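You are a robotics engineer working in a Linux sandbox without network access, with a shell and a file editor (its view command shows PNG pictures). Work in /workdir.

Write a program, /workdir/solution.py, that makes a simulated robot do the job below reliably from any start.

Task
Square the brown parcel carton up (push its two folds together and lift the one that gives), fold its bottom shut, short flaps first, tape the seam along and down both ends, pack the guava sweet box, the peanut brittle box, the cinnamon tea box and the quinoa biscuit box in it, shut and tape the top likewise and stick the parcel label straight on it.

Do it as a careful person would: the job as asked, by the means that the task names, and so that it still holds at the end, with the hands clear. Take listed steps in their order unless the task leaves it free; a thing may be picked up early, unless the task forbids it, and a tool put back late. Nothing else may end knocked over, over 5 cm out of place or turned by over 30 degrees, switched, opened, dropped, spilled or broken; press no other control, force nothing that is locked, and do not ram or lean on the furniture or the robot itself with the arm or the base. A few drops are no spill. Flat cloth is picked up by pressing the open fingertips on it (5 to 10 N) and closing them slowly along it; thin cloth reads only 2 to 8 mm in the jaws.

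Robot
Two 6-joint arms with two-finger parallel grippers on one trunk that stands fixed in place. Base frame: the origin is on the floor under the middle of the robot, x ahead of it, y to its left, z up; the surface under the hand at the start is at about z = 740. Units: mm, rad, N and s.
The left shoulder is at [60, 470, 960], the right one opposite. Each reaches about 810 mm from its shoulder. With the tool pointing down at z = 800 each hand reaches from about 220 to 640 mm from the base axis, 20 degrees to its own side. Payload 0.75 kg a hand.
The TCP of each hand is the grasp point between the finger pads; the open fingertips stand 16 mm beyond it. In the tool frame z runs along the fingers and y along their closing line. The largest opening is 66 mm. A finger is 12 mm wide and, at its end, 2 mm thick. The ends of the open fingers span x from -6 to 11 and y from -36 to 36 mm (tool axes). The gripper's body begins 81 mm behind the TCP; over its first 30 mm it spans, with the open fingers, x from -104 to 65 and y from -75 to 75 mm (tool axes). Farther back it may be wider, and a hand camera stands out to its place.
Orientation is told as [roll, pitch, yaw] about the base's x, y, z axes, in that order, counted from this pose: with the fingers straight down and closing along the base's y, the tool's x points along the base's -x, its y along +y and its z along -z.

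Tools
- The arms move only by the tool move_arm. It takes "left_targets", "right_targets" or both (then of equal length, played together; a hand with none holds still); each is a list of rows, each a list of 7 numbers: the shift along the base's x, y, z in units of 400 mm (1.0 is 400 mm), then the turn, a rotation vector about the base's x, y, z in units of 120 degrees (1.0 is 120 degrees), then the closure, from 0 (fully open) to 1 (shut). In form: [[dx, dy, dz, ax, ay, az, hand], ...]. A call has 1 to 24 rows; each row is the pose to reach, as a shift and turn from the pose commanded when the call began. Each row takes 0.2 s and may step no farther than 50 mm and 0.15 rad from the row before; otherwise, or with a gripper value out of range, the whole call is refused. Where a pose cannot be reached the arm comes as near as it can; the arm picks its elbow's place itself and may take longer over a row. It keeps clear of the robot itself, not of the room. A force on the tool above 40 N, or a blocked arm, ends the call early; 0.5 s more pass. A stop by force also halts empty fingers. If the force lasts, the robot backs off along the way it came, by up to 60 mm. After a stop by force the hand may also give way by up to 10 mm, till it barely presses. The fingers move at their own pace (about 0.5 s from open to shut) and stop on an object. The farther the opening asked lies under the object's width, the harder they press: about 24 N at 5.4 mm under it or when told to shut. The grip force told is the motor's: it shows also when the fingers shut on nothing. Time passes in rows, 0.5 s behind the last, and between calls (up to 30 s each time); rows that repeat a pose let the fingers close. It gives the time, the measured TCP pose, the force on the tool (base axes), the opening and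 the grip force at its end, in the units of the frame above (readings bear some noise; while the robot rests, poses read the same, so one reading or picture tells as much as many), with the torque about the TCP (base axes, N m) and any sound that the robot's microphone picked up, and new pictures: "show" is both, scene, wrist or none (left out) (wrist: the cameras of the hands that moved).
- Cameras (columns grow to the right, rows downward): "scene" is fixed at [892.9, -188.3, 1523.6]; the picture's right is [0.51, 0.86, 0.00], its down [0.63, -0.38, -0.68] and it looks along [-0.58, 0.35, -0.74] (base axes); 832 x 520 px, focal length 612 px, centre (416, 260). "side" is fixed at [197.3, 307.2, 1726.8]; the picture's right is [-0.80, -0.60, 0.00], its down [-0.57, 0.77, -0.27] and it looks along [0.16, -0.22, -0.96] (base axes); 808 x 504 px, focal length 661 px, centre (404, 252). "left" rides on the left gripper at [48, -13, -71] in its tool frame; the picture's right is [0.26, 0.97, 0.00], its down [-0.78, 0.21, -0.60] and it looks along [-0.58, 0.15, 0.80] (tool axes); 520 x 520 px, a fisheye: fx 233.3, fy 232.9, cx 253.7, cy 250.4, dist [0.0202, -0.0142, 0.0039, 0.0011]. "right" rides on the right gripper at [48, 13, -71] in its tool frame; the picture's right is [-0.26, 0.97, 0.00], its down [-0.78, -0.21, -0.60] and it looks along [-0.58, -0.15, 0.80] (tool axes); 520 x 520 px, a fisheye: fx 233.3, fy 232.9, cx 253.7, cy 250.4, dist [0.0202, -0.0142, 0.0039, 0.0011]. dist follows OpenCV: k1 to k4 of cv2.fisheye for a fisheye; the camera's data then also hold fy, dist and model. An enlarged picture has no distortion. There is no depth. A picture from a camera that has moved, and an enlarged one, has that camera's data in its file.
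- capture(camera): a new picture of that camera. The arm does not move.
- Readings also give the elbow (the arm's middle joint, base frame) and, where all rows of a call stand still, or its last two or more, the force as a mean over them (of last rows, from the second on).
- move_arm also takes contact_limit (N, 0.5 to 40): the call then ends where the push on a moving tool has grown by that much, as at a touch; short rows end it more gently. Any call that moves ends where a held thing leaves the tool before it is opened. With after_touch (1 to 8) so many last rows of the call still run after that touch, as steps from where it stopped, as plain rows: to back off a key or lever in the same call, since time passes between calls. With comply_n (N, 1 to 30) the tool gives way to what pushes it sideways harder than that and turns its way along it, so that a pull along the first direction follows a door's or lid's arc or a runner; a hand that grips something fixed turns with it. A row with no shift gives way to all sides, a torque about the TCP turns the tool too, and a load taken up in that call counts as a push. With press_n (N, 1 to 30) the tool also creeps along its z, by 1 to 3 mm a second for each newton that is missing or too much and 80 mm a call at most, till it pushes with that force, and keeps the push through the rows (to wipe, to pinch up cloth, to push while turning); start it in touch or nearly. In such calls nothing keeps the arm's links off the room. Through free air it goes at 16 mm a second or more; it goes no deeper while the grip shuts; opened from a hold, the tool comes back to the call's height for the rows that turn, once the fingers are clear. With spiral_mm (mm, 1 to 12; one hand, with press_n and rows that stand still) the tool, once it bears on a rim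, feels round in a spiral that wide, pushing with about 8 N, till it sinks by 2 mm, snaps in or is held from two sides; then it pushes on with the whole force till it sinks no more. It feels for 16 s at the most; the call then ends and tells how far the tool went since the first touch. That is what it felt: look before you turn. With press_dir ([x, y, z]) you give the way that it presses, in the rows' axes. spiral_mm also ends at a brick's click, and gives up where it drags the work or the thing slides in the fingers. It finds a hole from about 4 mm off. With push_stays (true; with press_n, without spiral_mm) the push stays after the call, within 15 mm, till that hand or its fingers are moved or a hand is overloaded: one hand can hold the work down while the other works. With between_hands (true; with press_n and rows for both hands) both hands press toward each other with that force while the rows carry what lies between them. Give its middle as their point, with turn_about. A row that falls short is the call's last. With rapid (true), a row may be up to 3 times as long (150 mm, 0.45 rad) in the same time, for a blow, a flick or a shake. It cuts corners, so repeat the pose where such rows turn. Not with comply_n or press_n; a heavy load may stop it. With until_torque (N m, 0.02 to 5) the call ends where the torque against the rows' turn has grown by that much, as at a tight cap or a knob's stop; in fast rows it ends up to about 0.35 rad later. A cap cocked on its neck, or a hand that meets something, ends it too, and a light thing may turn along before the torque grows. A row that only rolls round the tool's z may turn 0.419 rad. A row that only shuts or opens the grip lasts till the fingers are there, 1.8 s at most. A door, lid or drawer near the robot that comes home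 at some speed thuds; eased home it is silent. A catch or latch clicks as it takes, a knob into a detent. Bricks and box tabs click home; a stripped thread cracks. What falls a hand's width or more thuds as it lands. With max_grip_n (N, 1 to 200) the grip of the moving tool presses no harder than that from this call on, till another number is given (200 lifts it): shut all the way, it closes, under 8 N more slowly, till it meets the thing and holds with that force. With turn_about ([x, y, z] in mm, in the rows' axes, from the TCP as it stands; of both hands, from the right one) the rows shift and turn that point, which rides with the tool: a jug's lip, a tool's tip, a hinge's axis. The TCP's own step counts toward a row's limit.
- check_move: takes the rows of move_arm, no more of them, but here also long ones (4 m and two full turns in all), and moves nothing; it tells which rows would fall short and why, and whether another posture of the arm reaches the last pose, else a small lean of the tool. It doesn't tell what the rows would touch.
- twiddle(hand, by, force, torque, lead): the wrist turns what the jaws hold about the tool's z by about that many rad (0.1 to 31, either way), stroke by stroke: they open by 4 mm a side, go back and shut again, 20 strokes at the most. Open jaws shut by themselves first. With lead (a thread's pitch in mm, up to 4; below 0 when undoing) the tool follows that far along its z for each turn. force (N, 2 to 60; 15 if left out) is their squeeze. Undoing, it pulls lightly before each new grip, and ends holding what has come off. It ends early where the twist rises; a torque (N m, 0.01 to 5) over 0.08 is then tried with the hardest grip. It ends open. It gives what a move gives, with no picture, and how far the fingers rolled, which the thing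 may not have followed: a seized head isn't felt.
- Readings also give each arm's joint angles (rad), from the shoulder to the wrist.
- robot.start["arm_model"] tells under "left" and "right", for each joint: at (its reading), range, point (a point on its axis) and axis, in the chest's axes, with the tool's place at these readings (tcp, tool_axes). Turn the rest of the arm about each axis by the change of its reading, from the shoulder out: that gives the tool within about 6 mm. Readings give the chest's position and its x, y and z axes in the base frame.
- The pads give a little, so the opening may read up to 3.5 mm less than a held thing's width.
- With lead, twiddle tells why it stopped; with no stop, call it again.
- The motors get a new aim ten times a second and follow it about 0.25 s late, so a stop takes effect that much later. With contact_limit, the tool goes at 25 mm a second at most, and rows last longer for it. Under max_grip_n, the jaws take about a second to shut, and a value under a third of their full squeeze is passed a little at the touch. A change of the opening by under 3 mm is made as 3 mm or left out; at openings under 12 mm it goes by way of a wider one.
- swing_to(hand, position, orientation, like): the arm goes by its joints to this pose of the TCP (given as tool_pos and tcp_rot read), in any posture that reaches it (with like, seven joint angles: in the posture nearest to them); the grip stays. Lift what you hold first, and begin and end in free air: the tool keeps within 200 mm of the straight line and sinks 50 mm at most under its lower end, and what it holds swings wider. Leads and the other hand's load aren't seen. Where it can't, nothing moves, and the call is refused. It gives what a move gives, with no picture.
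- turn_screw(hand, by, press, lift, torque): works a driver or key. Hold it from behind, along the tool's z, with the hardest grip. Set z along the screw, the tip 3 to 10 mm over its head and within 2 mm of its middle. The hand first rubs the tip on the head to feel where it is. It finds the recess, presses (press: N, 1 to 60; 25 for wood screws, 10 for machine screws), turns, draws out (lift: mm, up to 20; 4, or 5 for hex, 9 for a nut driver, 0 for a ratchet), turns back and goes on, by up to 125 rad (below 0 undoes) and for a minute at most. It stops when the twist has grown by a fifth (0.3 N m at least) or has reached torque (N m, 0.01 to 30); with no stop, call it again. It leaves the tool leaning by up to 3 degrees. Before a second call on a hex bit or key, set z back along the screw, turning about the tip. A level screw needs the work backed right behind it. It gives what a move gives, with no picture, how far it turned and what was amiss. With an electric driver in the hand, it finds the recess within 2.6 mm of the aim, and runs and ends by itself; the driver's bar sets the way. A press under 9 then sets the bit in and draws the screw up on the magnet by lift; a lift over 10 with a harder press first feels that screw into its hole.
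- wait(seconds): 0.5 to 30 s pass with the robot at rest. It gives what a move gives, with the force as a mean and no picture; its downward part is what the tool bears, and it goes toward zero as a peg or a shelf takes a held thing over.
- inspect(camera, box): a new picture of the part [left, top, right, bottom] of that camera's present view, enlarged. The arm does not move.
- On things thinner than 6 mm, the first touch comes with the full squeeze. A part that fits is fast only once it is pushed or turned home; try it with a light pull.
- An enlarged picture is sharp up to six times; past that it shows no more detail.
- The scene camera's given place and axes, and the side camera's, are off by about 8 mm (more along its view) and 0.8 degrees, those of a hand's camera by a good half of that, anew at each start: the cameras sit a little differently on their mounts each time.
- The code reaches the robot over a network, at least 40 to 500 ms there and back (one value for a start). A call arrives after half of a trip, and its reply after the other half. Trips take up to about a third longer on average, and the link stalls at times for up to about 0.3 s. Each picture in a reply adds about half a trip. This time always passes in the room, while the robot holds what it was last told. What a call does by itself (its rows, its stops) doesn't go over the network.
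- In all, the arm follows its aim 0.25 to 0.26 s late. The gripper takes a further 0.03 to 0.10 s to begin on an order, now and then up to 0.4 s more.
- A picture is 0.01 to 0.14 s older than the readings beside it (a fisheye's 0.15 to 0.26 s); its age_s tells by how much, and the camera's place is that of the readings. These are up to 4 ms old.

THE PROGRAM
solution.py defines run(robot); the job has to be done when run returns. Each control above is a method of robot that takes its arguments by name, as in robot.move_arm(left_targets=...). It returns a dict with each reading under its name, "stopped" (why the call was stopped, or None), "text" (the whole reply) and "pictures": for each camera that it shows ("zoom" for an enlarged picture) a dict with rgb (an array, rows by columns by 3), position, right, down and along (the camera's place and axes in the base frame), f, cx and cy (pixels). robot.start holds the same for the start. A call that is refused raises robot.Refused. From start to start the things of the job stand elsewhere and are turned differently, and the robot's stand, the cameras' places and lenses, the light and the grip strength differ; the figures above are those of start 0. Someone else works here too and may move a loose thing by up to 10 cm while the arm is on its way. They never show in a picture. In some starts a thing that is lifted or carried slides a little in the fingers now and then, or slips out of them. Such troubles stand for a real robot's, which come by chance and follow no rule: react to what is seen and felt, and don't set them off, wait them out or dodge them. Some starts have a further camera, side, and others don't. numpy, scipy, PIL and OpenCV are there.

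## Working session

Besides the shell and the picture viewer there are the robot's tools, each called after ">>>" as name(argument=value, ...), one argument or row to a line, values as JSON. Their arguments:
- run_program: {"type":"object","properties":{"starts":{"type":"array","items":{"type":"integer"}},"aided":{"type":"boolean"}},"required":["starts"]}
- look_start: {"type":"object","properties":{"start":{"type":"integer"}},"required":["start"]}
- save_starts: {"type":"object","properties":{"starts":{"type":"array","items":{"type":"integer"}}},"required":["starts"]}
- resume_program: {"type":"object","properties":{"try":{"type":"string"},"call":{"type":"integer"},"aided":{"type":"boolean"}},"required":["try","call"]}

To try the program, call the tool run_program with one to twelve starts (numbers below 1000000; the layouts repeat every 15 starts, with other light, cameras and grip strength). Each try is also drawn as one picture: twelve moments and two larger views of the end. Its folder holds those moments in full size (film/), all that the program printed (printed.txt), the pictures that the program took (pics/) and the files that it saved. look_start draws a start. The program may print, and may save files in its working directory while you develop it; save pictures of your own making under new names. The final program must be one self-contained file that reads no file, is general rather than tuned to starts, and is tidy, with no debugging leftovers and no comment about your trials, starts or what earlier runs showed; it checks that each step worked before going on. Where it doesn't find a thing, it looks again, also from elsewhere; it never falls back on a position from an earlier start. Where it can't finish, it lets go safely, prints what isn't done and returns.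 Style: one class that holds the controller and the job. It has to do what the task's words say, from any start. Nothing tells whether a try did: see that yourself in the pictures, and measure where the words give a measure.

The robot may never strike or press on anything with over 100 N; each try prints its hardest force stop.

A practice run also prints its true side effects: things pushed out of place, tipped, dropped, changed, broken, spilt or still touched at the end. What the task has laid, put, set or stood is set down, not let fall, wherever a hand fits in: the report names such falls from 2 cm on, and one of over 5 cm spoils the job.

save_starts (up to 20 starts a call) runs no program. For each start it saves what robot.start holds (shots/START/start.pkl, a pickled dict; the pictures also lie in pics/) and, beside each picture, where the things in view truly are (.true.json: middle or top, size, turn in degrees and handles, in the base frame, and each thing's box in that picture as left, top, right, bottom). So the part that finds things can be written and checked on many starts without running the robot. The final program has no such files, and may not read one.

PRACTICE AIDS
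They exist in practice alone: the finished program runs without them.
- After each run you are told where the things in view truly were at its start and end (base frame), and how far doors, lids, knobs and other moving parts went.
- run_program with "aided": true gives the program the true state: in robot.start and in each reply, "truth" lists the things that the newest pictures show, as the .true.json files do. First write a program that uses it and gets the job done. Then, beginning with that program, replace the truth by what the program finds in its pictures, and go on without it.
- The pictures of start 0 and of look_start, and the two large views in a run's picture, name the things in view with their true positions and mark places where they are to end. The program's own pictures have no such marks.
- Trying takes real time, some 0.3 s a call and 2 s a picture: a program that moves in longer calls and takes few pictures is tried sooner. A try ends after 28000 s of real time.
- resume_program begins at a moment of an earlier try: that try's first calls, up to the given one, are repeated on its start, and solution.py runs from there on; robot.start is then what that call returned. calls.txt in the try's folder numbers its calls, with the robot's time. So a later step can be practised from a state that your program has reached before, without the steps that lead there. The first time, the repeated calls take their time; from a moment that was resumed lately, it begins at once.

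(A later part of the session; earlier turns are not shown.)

```bash
cd /workdir; cat src/15_sight.py src/20_survey.py src/40_tape.py
```

```text
    # ------------------------------------------------------------------ finding things

    def unhidden(self, view):
        """The rays of a view's pixels in the base frame, and which pixels the arms leave free."""
        if "free" not in view:
            rows, columns = view["rgb"].shape[:2]
            pixels = np.stack(np.meshgrid(np.arange(columns), np.arange(rows)), -1)
            rays = (camera_rays(view, pixels) @ view["R"].T).astype(np.float32)
            free = (np.linalg.norm(pixels - view["centre"], axis=-1) < 1.1 * view["focal"][0])
            for hand, q, grip in view["arms"]:
                for *centre, radius in self.balls(hand, q + self.zero[hand], grip, loaded=hand != view["hand"]):
                    way = centre - view["p"]
                    distance = np.linalg.norm(way)
                    if distance > radius + 22:
                        free &= rays @ way.astype(np.float32) < np.sqrt(distance ** 2 - (radius + 2) ** 2)
            view["rays"], view["free"] = rays, free
        return view["rays"], view["free"]

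    def balance(self, hand, views):
        """Takes a camera's colour cast from the grey table, the coolest of the common colours on it."""
        spots = np.stack(np.meshgrid(np.arange(350, 600, 10.0), np.arange(-500, 800, 10.0), TABLE), -1).reshape(-1, 3)
        colours = []
        for view in views:
            columns, rows = np.clip(project(view, spots), 0, len(view["rgb"]) - 1).astype(int).T
            colours += [c / c.mean() for c in view["rgb"][rows, columns][self.unhidden(view)[1][rows, columns]]
                        if 60 < c.min() and c.max() < 235]
        colours.sort(key=lambda c: c[0] / c[2])
        self.tint[hand] = np.median(colours[len(colours) // 10:len(colours) * 4 // 10], 0)

    def evidence(self, view, colour):
        """For each pixel, how far it speaks for (up to 1) or against (down to -1) a colour; glare says nothing."""
        rgb, free = cv2.GaussianBlur(view["rgb"].astype(np.float32), (0, 0), 0.7), self.unhidden(view)[1]
        if colour is None:
            return np.clip((rgb.min(2) - 225) / 10, -1, 1) * free
        cast = 1 + (self.tint[view["hand"]] - 1) * np.clip((255 - rgb) / 90, 0, 1)
        hue, saturation, value = cv2.split(cv2.cvtColor((rgb / cast).astype(np.float32), cv2.COLOR_RGB2HSV))
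        match = np.minimum((colour[1] - np.abs(wrap(hue - colour[0]))) / 4, (saturation - colour[2]) / 0.1)
        return np.clip(match, np.clip((rgb.min(2) - 220) / 20, -1, 0), 1) * np.clip((value - 20) / 25, 0, 1) * free

    def learn(self, view, faces):
        """The same, from the colours that a view has just inside and just outside the outline of some faces."""
        mask, free = self.silhouette(view, faces), self.unhidden(view)[1]
        depth = cv2.distanceTransform(mask, cv2.DIST_L2, 3) - cv2.distanceTransform(1 - mask, cv2.DIST_L2, 3)
        bins = (np.sqrt(view["rgb"] / 256) * 32).astype(int) @ (1024, 32, 1)
        inside, outside = (ndimage.gaussian_filter(np.bincount(bins[zone & free], minlength=32 ** 3)
                                                   .reshape(32, 32, 32) / (np.sum(zone & free) + 50), 0.7).ravel()
                           for zone in ((depth > 2) & (depth < 40), (depth < -2) & (depth > -18)))
        return ((inside - outside) / (inside + outside + 1e-4))[bins].astype(np.float32) * free

    @staticmethod
    def silhouette(view, faces):
        mask = np.zeros(view["rgb"].shape[:2], np.uint8)
        for face in np.round(16 * np.clip(project(view, faces), -500, 1000)).astype(np.int32):
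            cv2.fillPoly(mask, [face], 1, shift=4)
        return mask

    def agreement(self, views, maps, faces):
        """The evidence inside the silhouettes of some faces."""
        masks = (self.silhouette(view, faces) for view in views)
        return sum(cv2.mean(evidence, mask)[0] * cv2.countNonZero(mask) for evidence, mask in zip(maps, masks))

    def sharpness(self, views, maps, faces):
        """How clearly the outline of some faces shows: 1 at best, 0 or less where it doesn't."""
        contrast, length = 0.0, 150.0
        for view, evidence in zip(views, maps):
            mask, brush = self.silhouette(view, faces), np.ones((9, 9), np.uint8)
            band = 2.0 * mask - cv2.erode(mask, brush) - cv2.dilate(mask, brush)
            contrast, length = contrast + (band * evidence).sum(), length + np.abs(band * evidence).sum()
        return contrast / length

    @staticmethod
    def climb(merit, start, steps, finest):
        """The nearest maximum of a function, by trying steps that are halved in turn."""
        best, steps = (merit(start), start), np.diag(steps)
        while steps[0, 0] >= finest:
            before = best[0]
            for step in steps:
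                best = max([best] + [(merit(x), x) for x in (best[1] + step, best[1] - step)], key=lambda t: t[0])
            if best[0] <= before:
                steps = steps / 2
        return best

    def search(self, views, maps, shape, near, radius):
        """The place in a circle at which a shape fits best, as seen from above."""
        cell, reach = 5.0, np.linalg.norm(shape[..., :2], axis=-1).max() + 20
        half, count = int(reach / cell), int((radius + reach) / cell)
        x, y = np.meshgrid(*(c + cell * np.arange(-count, count + 1) for c in near[:2]))
        plane = np.stack([x, y, np.full_like(x, TABLE + shape[..., 2].max())], -1)
        seen = [cv2.remap(evidence, project(view, plane).astype(np.float32), None, cv2.INTER_LINEAR)
                for view, evidence in zip(views, maps)]
        above = sum(seen) / (sum(map(np.abs, seen)) + 0.5)
        allowed, found = np.hypot(x - near[0], y - near[1]) <= radius, []
        for yaw in range(-90, 90, 9):
            template = np.zeros((2 * half + 1,) * 2, np.uint8)
            for face in np.round(placed((0, 0, yaw), shape)[..., :2] / cell + half).astype(np.int32):
                cv2.fillPoly(template, [face], 1)
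            ring = cv2.dilate(template, np.ones((7, 7), np.uint8)) - template
            score = cv2.filter2D(above, -1, template / template.sum() - 0.6 * ring / ring.sum()) - 9 * ~allowed
            found.append((score.max(), x.flat[score.argmax()], y.flat[score.argmax()], yaw))
        return vec(*max(found)[1:])

    def fit(self, views, maps, shapes, starts):
        """Where one of some shapes agrees best with the evidence, and which."""
        return max(((*self.climb(lambda place: self.agreement(views, maps, placed(place, shape)),
                                 start, vec(4, 4, 2), 0.25), index)
                    for index, shape in enumerate(shapes) for start in starts), key=lambda fit: fit[0])[1:]

    def find(self, name, views, shapes, radius=130.0):
        """Finds a thing around its noted place and tells which of some shapes it has; None if it doesn't show."""
        maps, near = [self.evidence(view, COLOURS[name]) for view in views], self.places[name]
        place, index = self.fit(views, maps, shapes, [near, self.search(views, maps, self.shapes[name], near, radius)])
        faces = placed(place, shapes[index])
        self.share = (self.agreement(views, [np.maximum(evidence, 0) for evidence in maps], faces)
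                 / (self.agreement(views, [np.abs(evidence) for evidence in maps], faces) + 200))
        maps = [self.learn(view, faces) for view in views]
        place, index = self.fit(views, maps, shapes, [place])
        self.quality = self.sharpness(views, maps, placed(place, shapes[index]))
        if self.quality < 0.45 or self.share < 0.2:
            return None
        self.note(name, vec(*place[:2], near[2] + wrap(place[2] - near[2], 180)), shapes[index])
        return index

    def note(self, name, place, shape):
        self.places[name], self.shapes[name] = vec(*place), shape
        self.things[name] = [bounds(place, part) for part in BULK.get(name, [shape])]

    def watch(self, hand, target, distance=330.0, way=None, leans=(25, 40, 55, 10)):
        """Takes a hand to where its camera sees a point well."""
        way = bearing(target - self.shoulder(hand)) if way is None else way

        def path(form):
            R = slanted(form[1], way + form[0], 180)
            return [reaching(target - form[2] * R[:, 2], R, CAMERA, grip=OPEN)]

        forms = product((0, 20, -20, 45, -45), leans, (distance, distance + 60))
        self.travel(hand, path(self.choose(hand, path, forms, enough=25.0, grip=OPEN, fingers=True)))

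    def locate(self, name, shapes=None, hands=HANDS):
        """Looks for a thing, from other sides and farther off if need be, and tells which shape it has."""
        target, near = self.things[name][0].centre, 180 + 0.9 * np.linalg.norm(self.things[name][0].half)
        for swing in (0, 35, -35):
            for h in hands:
                self.watch(h, target, near + 2 * abs(swing), bearing(target - self.shoulder(h)) + swing)
            index = self.find(name, [self.look(h) for h in hands], shapes or [self.shapes[name]], 130 + 4 * abs(swing))
            if index is not None:
                return index
        raise Trouble(f"the {name} cannot be found")

    def confirm(self, name, hands):
        """A last look from close by; raises Trouble if a thing isn't where it was."""
        place, shape, views = self.places[name], self.shapes[name], [self.look(h) for h in hands]
        if self.find(name, views, [shape]) is not None:
            maps = [self.evidence(view, COLOURS[name]) for view in views]
            before, now = placed(place, shape), placed(self.places[name], shape)
            if (np.abs(now - before).max() > 4 + 0.07 * np.abs(shape).max()
                    and self.agreement(views, maps, before) < 0.93 * self.agreement(views, maps, now)):
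                raise Trouble(f"the {name} has moved")
            self.note(name, place, shape)

    # ------------------------------------------------------------------ survey

    def tour(self):
        """Looks at the table with both hands from many sides and calibrates on those pictures."""
        self.move(*(Step(vec(330, -300 * side_of(h), 1040), DOWN, joints=True) for h in HANDS))
        for h in HANDS:
            self.sync(h)
        views = []
        for pair in zip(*TOUR.values()):
            self.move(*(Step(vec(x, y, z), turn(np.cross(heading(way), Z), lean) @ turn(Z, spin) @ DOWN, joints=True)
                        for x, y, z, lean, way, spin in pair), dwell=2)
            views += [self.look(h) for h in HANDS]
        if self.calibrate(views) < 300:
            raise Trouble("the cameras' pictures do not fit together")
        for h in HANDS:
            self.aim[h] = self.aim[h] + self.zero[h]
            self.balance(h, [view for view in views if view["hand"] == h])
        return views

    def survey(self):
        """Finds all things of the job."""
        views = self.tour()
        wanted = [("carton", tube_shape(2), 200, "left"), ("gun", GUN_HANDLE, 500, "left"),
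                  ("label", label_shape(LABEL_HEIGHT), 0, "right")]
        for name, shape, y, hand in wanted + [(name, goods_shape(name, BOARD), -130, "right") for name in GOODS]:
            self.note(name, (440, y, 0), shape)
            if self.find(name, views, [shape], 330) is None:
                self.locate(name, hands=[hand])
        self.keep_off(max(625.0, 15 + placed(self.places["carton"], self.shapes["carton"])[..., 0].max()))
        places = np.array([self.places[name] for name in GOODS])
        yaw = bearing(sum(heading(2 * place[2]) for place in places)) / 2
        self.note("board", (*places[:, :2].mean(0), yaw), block((-110, -85, 0), (110, 85, BOARD)))
        return True

    def free_space(self, name, place, shape):
        """How far a shape at a place stays from all other things."""
        points = placed(place, shape).reshape(-1, 3)
        return min(distance_to(boxes, points).min() for other, boxes in self.things.items()
                   if other not in (name, "table"))

    # ------------------------------------------------------------------ tape

    def taped(self):
        """Looks at the seam from both ends and tells whether tape covers it and runs down both."""
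        shapes = [standing_shape(self.rim, 90, 90, angle, angle) for angle in (90, LONG_REST)]
        if self.locate("carton", shapes) == 1:
            return False
        place, top, ends = self.places["carton"], [], []
        for h in HANDS:
            end = -side_of(h)
            self.watch(h, placed(place, vec(0, 70 * end, self.rim)), 270, place[2] - 90 * end, (45, 58))
            view = self.look(h)
            top.append(self.tape_shows(view, [(y, 2) for y in range(-100, 101, 10)]))
            ends.append(self.tape_shows(view, [(114 * end, -z) for z in (10, 18, 26, 34)]))
        return bool(np.any(top, axis=0).all() and np.all(ends))

    def tape_shows(self, view, spots):
        """For some spots of the seam, whether a band there is deeper in colour than the card, or glares."""
        points = np.array([[[x, y, self.rim + z] for x in range(-60, 61, 6)] for y, z in spots], float)
        pixels = project(view, placed(self.places["carton"], points)).astype(np.float32)
        red, _, blue = cv2.remap(view["rgb"], pixels, None, cv2.INTER_LINEAR).astype(float).transpose(2, 0, 1)
        depth = np.log((red + 8) / (blue + 8))
        depth -= np.median(np.c_[depth[:, :4], depth[:, -4:]], axis=1)[:, None]
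        self.bands = np.minimum(np.abs(depth[:, 8:10].mean(1)), np.abs(depth[:, 11:13].mean(1)))
        return self.bands > 0.1

    def take_gun(self):
        """Takes the gun by its handle; it droops till the handle's end rests on the gripper."""
        def path(form):
            place = self.places["gun"]
            return [Step(placed(place, GUN_GRASP + up * Z), slanted(form[1], place[2] + form[0], 0)) for up in (85, 0)]

        self.locate("gun", hands=["left"])
        forms = product((0, 4, -4, 8, -8), (42, 34, 50, 26))
        above, grasp = path(self.choose("left", path, forms, 10.0, skip=("gun",)))
        self.travel("left", [above._replace(grip=0.2), grasp])
        self.confirm("gun", ["left"])
        self.move(grasp, pace=12, dwell=2)
        self.grasp("left", "gun", 16, 27, (above, grasp))
        self.hold, self.holding["left"] = GUN_HOLD, self.holding["left"]._replace(down=unit((-0.15, 0, 1)))
        origin, axes = gun_in_hand(self.hold)
        self.load["left"] = np.c_[origin + GUN_BALLS[:, :3] @ axes.T, GUN_BALLS[:, 3]]
        del self.things["gun"]
        self.move(above._replace(push=GUN_WEIGHT * Z), pace=12)

    def see_gun(self):
        """Sees by its red hub how the gun sits in the hand."""
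        view = self.look("left")
        red, (p, R) = self.evidence(view, COLOURS["gun"]), view["tool"]
        hub = np.array([[GUN_HUB + 37.5 * heading(degrees) for degrees in range(0, 360, 15)]])

        def merit(hold):
            origin, axes = gun_in_hand(hold)
            return (self.agreement([view], [red], p + (origin + hub @ axes.T) @ R.T)
                    - 40 * np.sum(((hold - GUN_HOLD) / vec(12, 3, 4, 5)) ** 2))

        self.quality, self.hold = self.climb(merit, self.hold, vec(4, 2, 2, 2), 0.25)
        if self.quality < 2000:
            raise Trouble("the tape gun has shifted in the hand")

    def roll(self, y, z, slant, force=0.0, normal=Z):
        """The waypoint that has the gun's roller over the seam, its handle slanted to the left by some degrees."""
        origin, axes = gun_in_hand(self.hold)
        gun = turn(Y, np.interp(slant, (-24, -12), (-4, 0))) @ turn(X, -slant) @ np.stack([-Z, -Y, -X], 1)
        return self.touch(vec(0, y, z), gun @ axes.T, GUN_WEIGHT * Z - force * normal, spot=origin + axes @ GUN_ROLLER)

    def tape(self):
        """Runs one strip from the left end over the seam to the right end. Tells whether the tape is on."""
        if self.taped():
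            return True
        self.take_gun()
        self.travel("left", [self.roll(200, 70, 30), self.roll(124, -48, 85), self.roll(0, 14, 10), self.roll(-134, -46, -24)])
        self.see_gun()
        self.tape_left()
        self.tape_right()
        self.put_back("left")
        return False

    def lift_off(self):
        """The right hand, which has held the top down, lets go."""
        p = self.aimed("right")[0]
        self.move(right=[Step(p + 15 * Z, push=0 * Z), Step(p + vec(-15, -35, 55))], pace=12)

    def tape_left(self):
        """The right hand holds both flaps down; the roller runs up the left end and on to the middle."""
        hold, R = vec(0, -88, 2), slanted(54, 90, 0)
        down = [self.touch(hold + vec(0, back, up), R, -force * Z, grip)
                for back, up, force, grip in ((-20, 95, 0, 0.05), (0, 52, 0, 0.05), (0, 35, 2, 0.05), (0, 18, 4, 0.2),
                                              (0, 0, 12, 0.3))]
        self.travel("right", down)
        self.move(right=down[1], pace=15)
        self.move(right=down[2:], pace=6, dwell=2)
        if self.lag("right")[2] > 12:
            raise Trouble("the flaps do not go down")
        self.move([self.roll(175, 0, 60), self.roll(145, -46, 85)], pace=20, dwell=1)
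        self.see_gun()
        self.move([self.roll(128, -46, 85), self.roll(123, -46, 85, 6, Y)], pace=4, dwell=2)
        self.move(self.roll(123, 0, 85, 6, Y), pace=4, dwell=1)
        self.move([self.roll(134, 4, 85), self.roll(128, 24, 60), self.roll(102, 24, 30)], pace=12, dwell=1)
        self.move(self.roll(102, 14, 30, 6), pace=4, dwell=2)
        self.move([self.roll(70, 14, 10, 6), self.roll(-5, 14, 10, 6)], pace=8, spin=0.06, dwell=1)
        self.note("carton", self.places["carton"], standing_shape(self.rim, 90, 90, 90, 90))
        self.lift_off()

    def tape_right(self):
        """The right hand holds the near flap; the roller runs on along the seam, then up the right end."""
        def twist():
            return vec(*self.reading["left_wrist_torque"]) @ self.pose("left")[1][:, 2]

        hold, R = vec(-58, -75, 2), slanted(58, 48, 20)
        down = [self.touch(hold + vec(back, back, up), R, -force * Z, 0.7)
                for back, up, force in ((-15, 50, 0), (0, 12, 0), (0, 0, 12))]
        self.travel("right", down)
        self.move(right=down[1:], pace=7, dwell=2)
        self.move(self.roll(-102, 14, 10, 6), pace=8, dwell=2)
        self.move([self.roll(-104, 26, 5), self.roll(-135, 22, -12)], pace=8, dwell=1)
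        self.see_gun()
        self.move([self.roll(-140, -13, -24), self.roll(-134, -46, -24)], pace=12, dwell=1)
        free, y = twist(), -110.0
        self.move(self.roll(y, -46, -24, 8, -Y), pace=3, dwell=1)
        for z in (-46, -46, -34, -22, -10, 0):
            y += np.clip(3.5 * (5 - (free - twist()) / 0.1), -4, 6)
            self.move(self.roll(y, z, -24, 8, -Y), pace=3, dwell=1)
        self.move([self.roll(-132, 2, -24), self.roll(-122, 30, -10)], pace=6)
        self.move([self.roll(-40, 50, 5), self.roll(120, 70, 20), self.roll(220, 70, 25)], pace=20)
        self.lift_off()
```

```bash
cd /workdir; cat src/30_carton.py
```

```text
    # ------------------------------------------------------------------ squaring and turning the carton

    def touch(self, point, R, push=None, grip=None, spot=TIP, place=None):
        """A waypoint that is told in the carton's frame, with heights from its rim."""
        place = self.places["carton"] if place is None else place
        M = turn(Z, place[2])
        return reaching(placed(place, point + self.rim * Z), M @ R, spot, grip=grip,
                        push=None if push is None else M @ push)

    def square(self):
        """Brings the flat carton to where both hands get at its folds, and opens it. Tells whether it is square."""
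        angles = (2, 20, 40, 55, 70, 84, 96)
        angle = angles[self.locate("carton", [tube_shape(a) for a in angles])]
        if angle > 80:
            return True
        place = self.places["carton"]

        def room(hand, spot, beat=-np.inf):
            poses = [(angle, 0, 7, 55), (angle, 0, 7, -8), *((more, 0) for more in (angle, 30, 55, 90, 140) if more >= angle)]
            return max((self.room(hand, [self.at_fold(hand, skew, spot, *pose) for pose in poses],
                                  ("carton", "table", *HANDS), SHUT, beat=beat) - abs(skew) / 30, skew) for skew in (0, -30, 30))

        rooms, skews = zip(*(room(h, place) for h in HANDS))
        best = min(*rooms, place[0] + 0.6 * min(place[2], 0) - 378) + 3, None
        if angle == 2 and best[0] < 9:
            spots = np.array([(x - 0.6 * min(yaw, 0), y, yaw)
                              for x, y, yaw in product((390, 405, 420, 440), range(170, 320, 10), (-33, -25, -15, -5, 5))])
            for spot in spots[np.argsort(np.linalg.norm((spots - place) * vec(1, 1, 4), axis=1))]:
                sweep = (place + (spot - place) * f for f in (0.5, 0.75, 1))
                score = min(18, *(self.free_space("carton", there, tube_shape(2)) + 5 for there in sweep))
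                for h in HANDS:
                    score = min(score, room(h, spot, best[0])[0]) if score > best[0] else score
                best = max(best, (score, spot), key=lambda pair: pair[0])
        if best[1] is None:
            self.push_folds(angle, skews)
        else:
            self.slide(best[1])
        return False

    def slide(self, goal):
        """Slides the flat carton between two fingertips to a place, or half the way if they have no room for more."""
        place = self.places["carton"]

        def path(hand, share, x, form):
            inward, steps = side_of(hand) * Y, []
            for f, gap, up, force in ((0, 10, 70, 0), (0, 9, 8, 0), (0, 7, 0, 0), (0, -3, 0, 0), (0, 0, 0, 6), (0.33, 0, 0, 6),
                                      (0.67, 0, 0, 6), (1, 0, 0, 6), (1, 0, 0, 0), (1, 8, 2, 0), (1, 10, 70, 0)):
                now = place + (goal - place) * f * share
                steps.append(self.touch(vec(x, 0, up + 4 + 1.5 * side_of(hand)) - (186 + gap) * inward, turn(Z, -now[2]) @ slanted(*form),
                                        force * inward, SHUT, place=now))
            return steps

        def forms(hand):
            return product((28, 15, 42, 56), [side_of(hand) * way for way in (90, 60, 30, 0)], (180, 135, 225, 90, 270))

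        checks = dict(skip=("carton", *HANDS), grip=SHUT)
        share, x, form = self.choose("right", lambda form: path("right", *form),
                                     product((1, 0.5), (-15, -95), forms("right")), 8.0, **checks)
        paths = [path("left", share, x, self.choose("left", lambda form: path("left", share, x, form), forms("left"), **checks)),
                 path("right", share, x, form)]
        for h, steps in zip(HANDS, paths):
            self.travel(h, steps)
        self.confirm("carton", HANDS)
        self.move(*(steps[1] for steps in paths), pace=15)
        self.move(*(steps[2:-1] for steps in paths), pace=7)
        self.move(*(steps[-1] for steps in paths))
        self.note("carton", place + (goal - place) * share, tube_shape(2))

    def at_fold(self, hand, skew, place, angle, force, gap=0.0, rise=0.0):
        """The waypoint at which a hand's fingertips press on its fold, with the walls at an angle (degrees).
        They meet it at the very crease, or the flat carton would lock. Past the square the left fold is lifted."""
        wall, skew = min(angle, 90), skew * np.interp(angle, (30, 80), (1, 0))
        c, s = np.cos(np.radians(wall)), np.sin(np.radians(wall))
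        gap += abs(skew) / 20
        left, right = vec(0, 112 + 75 * c + gap, 0.5), vec(0, -112 - 75 * c - gap, 3.8 + 150 * s + wall / 90)
        left = vec(0, -108, 4) + turn(X, angle - wall) @ (left - vec(0, -108, 4))
        way, shift = unit(right - left), vec(0, DRIFT * (c - 1), rise)
        if hand == "left":
            R = slanted(np.interp(angle, (40, 85), (32, 45)), skew - 90, -90)
            return self.touch(left + shift, R, force * (way if angle > 90 else -Y), SHUT, place=place)
        return self.touch(right + shift, slanted(28 + 0.42 * wall, skew + 90, 90), -force * way, SHUT, place=place)

    def push_folds(self, start, skews):
        """Pushes the two folds together, lifts the right one, and bends on so far that the walls spring back square."""
        place = self.places["carton"] - 6 * heading(self.places["carton"][2] + 90)

        def way(hand, *poses):
            return [self.at_fold(hand, skews[hand == "right"], place, max(angle, start), *more) for angle, *more in poses]

        def both(*poses, **options):
            self.move(*(way(h, *poses) for h in HANDS), **options)

        for h, gap in zip(HANDS, (13, 7)):
            self.travel(h, way(h, (2, 0, gap, 55), (2, 0), (30, 0), (55, 0), (90, 0), (140, 0)))
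        self.confirm("carton", HANDS)
        if start == 2:
            self.feel_table("right", *way("right", (2, 0, 7, 20), (2, 0, 7, -8.3)))
        self.settle("right", *way("right", (2, 0, 0, 20), (2, 0)))
        self.move(way("left", (2, 0, 13, 8)), pace=15)
        self.move(way("left", (2, 0, 12), (2, 0, -3)), pace=3, dwell=2)
        if start < 30:
            both((2, 4), (2, 8), dwell=4)
            both((5, 8), (6, 12), (6, 14), (11, 14), pace=2, dwell=1)
        both((20, 12), (30, 9), (45, 7), pace=7, dwell=1)
        if abs((self.lag("left") - self.lag("right")) @ unit(self.pose("left")[0] - self.pose("right")[0]) - 1) > 12:
            raise Trouble("the folds do not give")
        both((55, 7), (65, 6), (75, 6), (90, 5), pace=7, dwell=1)
        both((100, 6), (110, 6), pace=7, dwell=1)
        both((120, 6), (130, 6), (140, 6), pace=7, dwell=2)
        both((130, 5), (120, 4), (110, 3), (100, 3), (90, 2), pace=7, dwell=1)
        both((90, 0, 25), (90, 0, 35, 50), pace=10)
        self.note("carton", place - DRIFT * heading(place[2] + 90), tube_shape(84))

    def raising(self, place, rim, goal):
        """The waypoints with which the left hand stands the lying carton up."""
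        pinch, middle = vec(-71.5, -6 * (rim == INVERTED), 155), placed(place, 79 * Z)

        def path(form):
            R = tool_axes(heading(form[0]), y=form[1] * Z)
            steps = [self.touch(pinch - back * R[:, 2] + up * Z, turn(heading(form[0] + 90), 9) @ R, grip=OPEN, place=place)
                     for back, up in ((66 / R[0, 2], 17), (25, 16), (0, 0))]
            level = self.touch(pinch, R, place=place)
            for f, up in ((0, 25), (0.2, 22), (0.4, 22), (0.6, 22), (0.8, 22), (1, 18), (1, -1)):
                now, tilt = place + (goal - place) * f, np.radians(90 * f)
                M = turn(Z, now[2]) @ turn(Y, 90 * f) @ turn(Z, -place[2])
                centre = placed(now, (up + (rim - 50.5) * np.sin(tilt) + 79 * np.cos(tilt)) * Z)
                steps.append(Step(centre + M @ (level.p - middle), M @ level.R))
            return steps + [Step(steps[-1].p - 95 * steps[-1].R[:, 2], steps[-1].R)]

        return path(self.choose("left", path, product((25, 35, 15, 0, -15, 45), (1, -1)), skip=("carton", "right")))

    def stand_up(self, lying, rim, goal):
        """Takes the lying carton by its upper near flap and stands it on its far end. Tells whether it stands."""
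        standing = standing_shape(rim, 0, 0, 0, 0)
        if self.locate("carton", [lying, standing]) == 1:
            self.rim = rim
            return True
        self.rim = 0.0
        steps = self.raising(self.places["carton"], rim, goal)
        self.make_way("right")
        self.travel("left", steps)
        self.confirm("carton", ["left"])
        self.move(steps[1:3], pace=15, dwell=2)
        self.grasp("left", "carton", 1.0, 9.0)
        self.move(steps[3], pace=6)
        self.move(steps[4:-2], pace=20, dwell=2)
        self.move(steps[-2], pace=5, dwell=2)
        self.release("left", 0.6)
        self.move(steps[-1])
        self.note("carton", goal, standing)
        return False

    def tip_over(self):
        """Lays the inverted carton on its side, open end near, between both hands. Tells whether it lies."""
        lying = tube_shape(90, 179.0)
        if self.locate("carton", [standing_shape(INVERTED, 90, 90, 90, 90), lying]) == 1:
            return True

        def path(hand, form):
            inward, steps = side_of(hand) * Y, []
            for tilt, up, gap, force in ((0, 30, 30, 0), (0, 0, 8, 0), (0, 0, 0, 9), (0, 15, 0, 9), (15, 15, 0, 9),
                                         (30, 15, 0, 9), (45, 15, 0, 9), (60, 15, 0, 9), (75, 15, 0, 9), (90, 15, 0, 9),
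                                         (90, -2, 0, 9), (90, 0, 3, 0), (90, 20, 30, 0)):
                height = up + 126.5 * np.cos(np.radians(tilt)) + 79 * np.sin(np.radians(tilt)) - INVERTED
                side = turn(Y, tilt + form[1]) @ -Z
                R = tool_axes(inward - side * np.tan(np.radians(form[0])), x=side)
                point = height * Z + turn(Y, tilt) @ vec(-44, 0, 15) - (114 + gap + form[0] / 10) * inward
                steps.append(self.touch(point, R, force * inward, 0.3, FINGERTIP * Z))
            return steps

        paths = []
        for h in HANDS:
            forms = product((0, 12), range(-45, 315, 30))
            paths.append(path(h, self.choose(h, lambda form: path(h, form), forms, skip=("carton", *HANDS), grip=0.3)))
            self.travel(h, paths[-1])
        for part, pace in ((slice(1, 2), 15), (slice(2, 3), 3), (slice(3, 4), 6), (slice(4, 10), 12), (slice(10, 11), 5),
                           (slice(11, 12), 3), (slice(12, 13), 15)):
            self.move(*(steps[part] for steps in paths), pace=pace, spin=0.08, dwell=1)
        self.note("carton", self.places["carton"], lying)
        return False

    def shift_carton(self, goal, flap):
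        """Slides the standing carton to a place by a flap that stands up."""
        place, shape, out = self.places["carton"], self.shapes["carton"], vec(*FLAPS[flap], 0)
        pinch = out * vec(77, 112, 0) + 26 * Z
        way = turn(Z, -place[2]) @ vec(*(goal - place)[:2], 0)
        drag = (0.7 + 0.5 * len(self.packed)) * unit(way)

        def path(form):
            R, M = tool_axes(leaning(np.cross(Z, out), form[0]), y=form[1] * out), turn(Z, goal[2] - place[2])
            return [self.touch(pinch - 85 * R[:, 2], R, grip=0.4), self.touch(pinch, R),
                    self.touch(way + M @ pinch, M @ R, drag), self.touch(way + M @ (pinch - 85 * R[:, 2]), M @ R)]

        steps = path(self.choose("left", path, product((0, -20, 20), (1, -1)), skip=("carton", "right")))
        self.travel("left", steps)
        self.move(steps[1], pace=12, dwell=1)
        self.grasp("left", "carton", 1.0, 6.0)
        self.move([Step(push=steps[2].push), steps[2], Step(push=0 * Z)], pace=8, spin=0.05, dwell=1)
        self.release("left", 0.4)
        self.move(steps[3])
        self.note("carton", goal, shape)

    # ------------------------------------------------------------------ flaps

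    def on(self, flap, angle, radius, R, off=1.0, along=0.0, force=0.0, down=0.0, grip=SHUT):
        """The waypoint at which the fingertips push on a flap."""
        point, normal = on_flap(flap, angle, radius, along)
        return self.touch(point + off * normal, R, -force * normal - down * Z, grip)

    def centred(self, goal, flap):
        """Tells whether the standing carton is at a place; slides it there if not."""
        off = self.places["carton"] - goal
        if np.linalg.norm(off[:2]) < 12 and abs(off[2]) < 5:
            return True
        self.shift_carton(goal, flap)
        return False

    def fold_short(self):
        """Folds both short flaps in, each against the other's push; spread fingertips keep the carton from skewing.
        Tells whether they are folded."""
        states = ((0, 0), (45, 45), (45, 0), (0, 45))
        state = states[self.locate("carton", [standing_shape(self.rim, *angles, 0, 0) for angles in states])]
        if all(state):
            return True
        if not self.centred(STATION, "near" if state[0] else "left"):
            return False
        arc = [(angle, radius - angle / 30, 1, 2 + angle / 45) for angle, radius, _ in FLAP_ARC]
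        arc = [(0, 62, 25, 0), (0, 62, 5, 0), *arc, (50, 50, 2, 0), (30, 80, 30, 0), (0, 110, 25, 0)]
        paths = [[self.on(h, angle, radius, slanted(max(80 - angle, 60), 90 * side_of(h), 0), off, force=force, grip=0.15)
                  for angle, radius, off, force in arc] for h in HANDS]
        for h, steps in zip(HANDS, paths):
            self.travel(h, steps)
        self.move(*(steps[1:3] for steps in paths), pace=5, dwell=1)
        self.move(*(steps[3:-3] for steps in paths), pace=5, spin=0.06, dwell=2)
        self.move(*(steps[-3:] for steps in paths), pace=15)
        self.note("carton", self.places["carton"], standing_shape(self.rim, 45, 45, 0, 0))
        return False

    def crease_short(self, flap):
        """Bends a short flap on into the carton, so that it stays low: one finger pushes it, the other backs the wall."""
        self.locate("carton")
        steps = [self.touch(vec(35, (width / 2 - outer) * side_of(flap), up), slanted(18, 0, 180), -force * Z, 1 - width / 66)
                 for outer, width, up, force in ((125, 55, 105, 0), (125, 55, 52, 0), (123, 55, -11, 3), (118, 55, -18, 4),
                                                 (116, 47, -25, 5), (115, 39, -30, 5), (114, 31, -34, 5))]
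        self.travel("left", steps)
        self.move(steps[1], pace=20)
        self.move(steps[2], pace=7, dwell=1)
        if self.lag("left")[2] > 6:
            raise Trouble("a finger has come down on the rim")
        self.move(steps[3:], pace=6, dwell=3)
        bent = self.lag("left")[2] < 10 and self.width("left") < 38
        self.move([steps[3], steps[2], steps[0]], pace=12)
        angles = (SHORT_REST, 45 if flap == "left" else SHORT_REST)
        self.note("carton", self.places["carton"], standing_shape(self.rim, *angles, 0, 0))
        return bent

    def push_flap(self, hand, arc, share, down):
        """One hand follows a flap's arc, while the other presses down and bears a share of the push."""
        for step in arc:
            self.move(**{hand: step, HANDS[hand == "left"]: Step(push=-share * step.push * vec(1, 1, 0) - down * Z)}, pace=6)
            if np.linalg.norm(self.lag(hand)) > 22:
                raise Trouble("a long flap is jammed")

    def bending(self, angle, force=0.0, down=0.0, back=0.0, grip=None):
        """The waypoint at which the right hand has the near flap by its corner."""
        (point, normal), R = on_flap("near", angle, 56, -80), turn(Y, angle) @ slanted(78, 90, 0)
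        return self.touch(point - 2 * normal - back * R[:, 2], R, force * X - down * Z, grip)

    def fold_long(self):
        """Folds the long flaps over the short ones, which the open left fingers hold down at first.
        The near one is led by its corner and pressed toward the table meanwhile, or the carton would tip."""
        states = ((0, 0), (0, 36), (LONG_REST, 36), (LONG_REST, LONG_REST))
        shapes = [standing_shape(self.rim, SHORT_REST, SHORT_REST, *angles) for angles in states]
        far_angle, near_angle = states[self.locate("carton", shapes)]
        if near_angle == LONG_REST:
            return True
        if not far_angle and not self.centred(STATION, "far" if near_angle else "near"):
            return False
        upright, near, far = slanted(4, 0, 180), slanted(63, 60, 0), slanted(38, -114, 225)
        wedge = [self.touch(vec(47, 0, -16) - back * upright[:, 2], upright, -force * Z, grip)
                 for back, force, grip in ((125, 0, OPEN), (40, 0, OPEN), (0, 4, OPEN), (0, 0, 0.3), (125, 0, 0.3))]
        bend = [self.bending(*how) for how in BEND_ARC if how[0] >= near_angle]
        near_arc = [self.on("near", angle, radius, near, 3, -62, force) for angle, radius, force in FLAP_ARC[4:]]
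        far_arc = [self.on("far", angle, radius, far, 1, -35, force, 1) for angle, radius, force in FLAP_ARC if angle >= far_angle]
        if not near_angle:
            self.travel("left", wedge)
        self.travel("right", [self.bending(near_angle, back=70, grip=0.45), *bend])
        if not near_angle:
            self.move(wedge[1])
            self.move(wedge[2], pace=5, dwell=2)
        self.move(right=self.bending(near_angle), pace=12, dwell=1)
        self.grasp("right", "flap", 1.0, 9.0)
        self.push_flap("right", bend, 0.0, 4 * (not near_angle))
        self.note("carton", self.places["carton"], shapes[1 + bool(far_angle)])
        if not near_angle:
            self.move(wedge[3], dwell=2)
            self.move(wedge[4], pace=15)
        self.travel("left", [self.on("far", far_angle, 104, far, 14, -35), *far_arc])
        self.move([self.on("far", far_angle, radius, far, off, -35) for radius, off in ((70, 18), (62, 7))], pace=12)
        self.push_flap("left", far_arc, 1.0, 8)
        self.move(Step(push=-10 * Z), self.bending(38), pace=6, dwell=1)
        self.release("right", 0.6)
        self.move(right=self.bending(38, back=70), pace=15)
        self.travel("right", [self.on("near", 36, 58, near, 48, -62), *near_arc])
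        self.move(right=self.on("near", 36, 58, near, 12, -62), pace=12)
        self.push_flap("right", near_arc, 0.5, 10)
        self.move(Step(push=-6 * Z), Step(push=-6 * Z), dwell=2)
        self.move(*([self.on(flap, 50, 52, R, 2, along), self.on(flap, 45, 70, R, 45, along)]
                    for flap, R, along in (("far", far, -35), ("near", near, -62))), pace=10)
        self.note("carton", self.places["carton"], shapes[-1])
        return False
```

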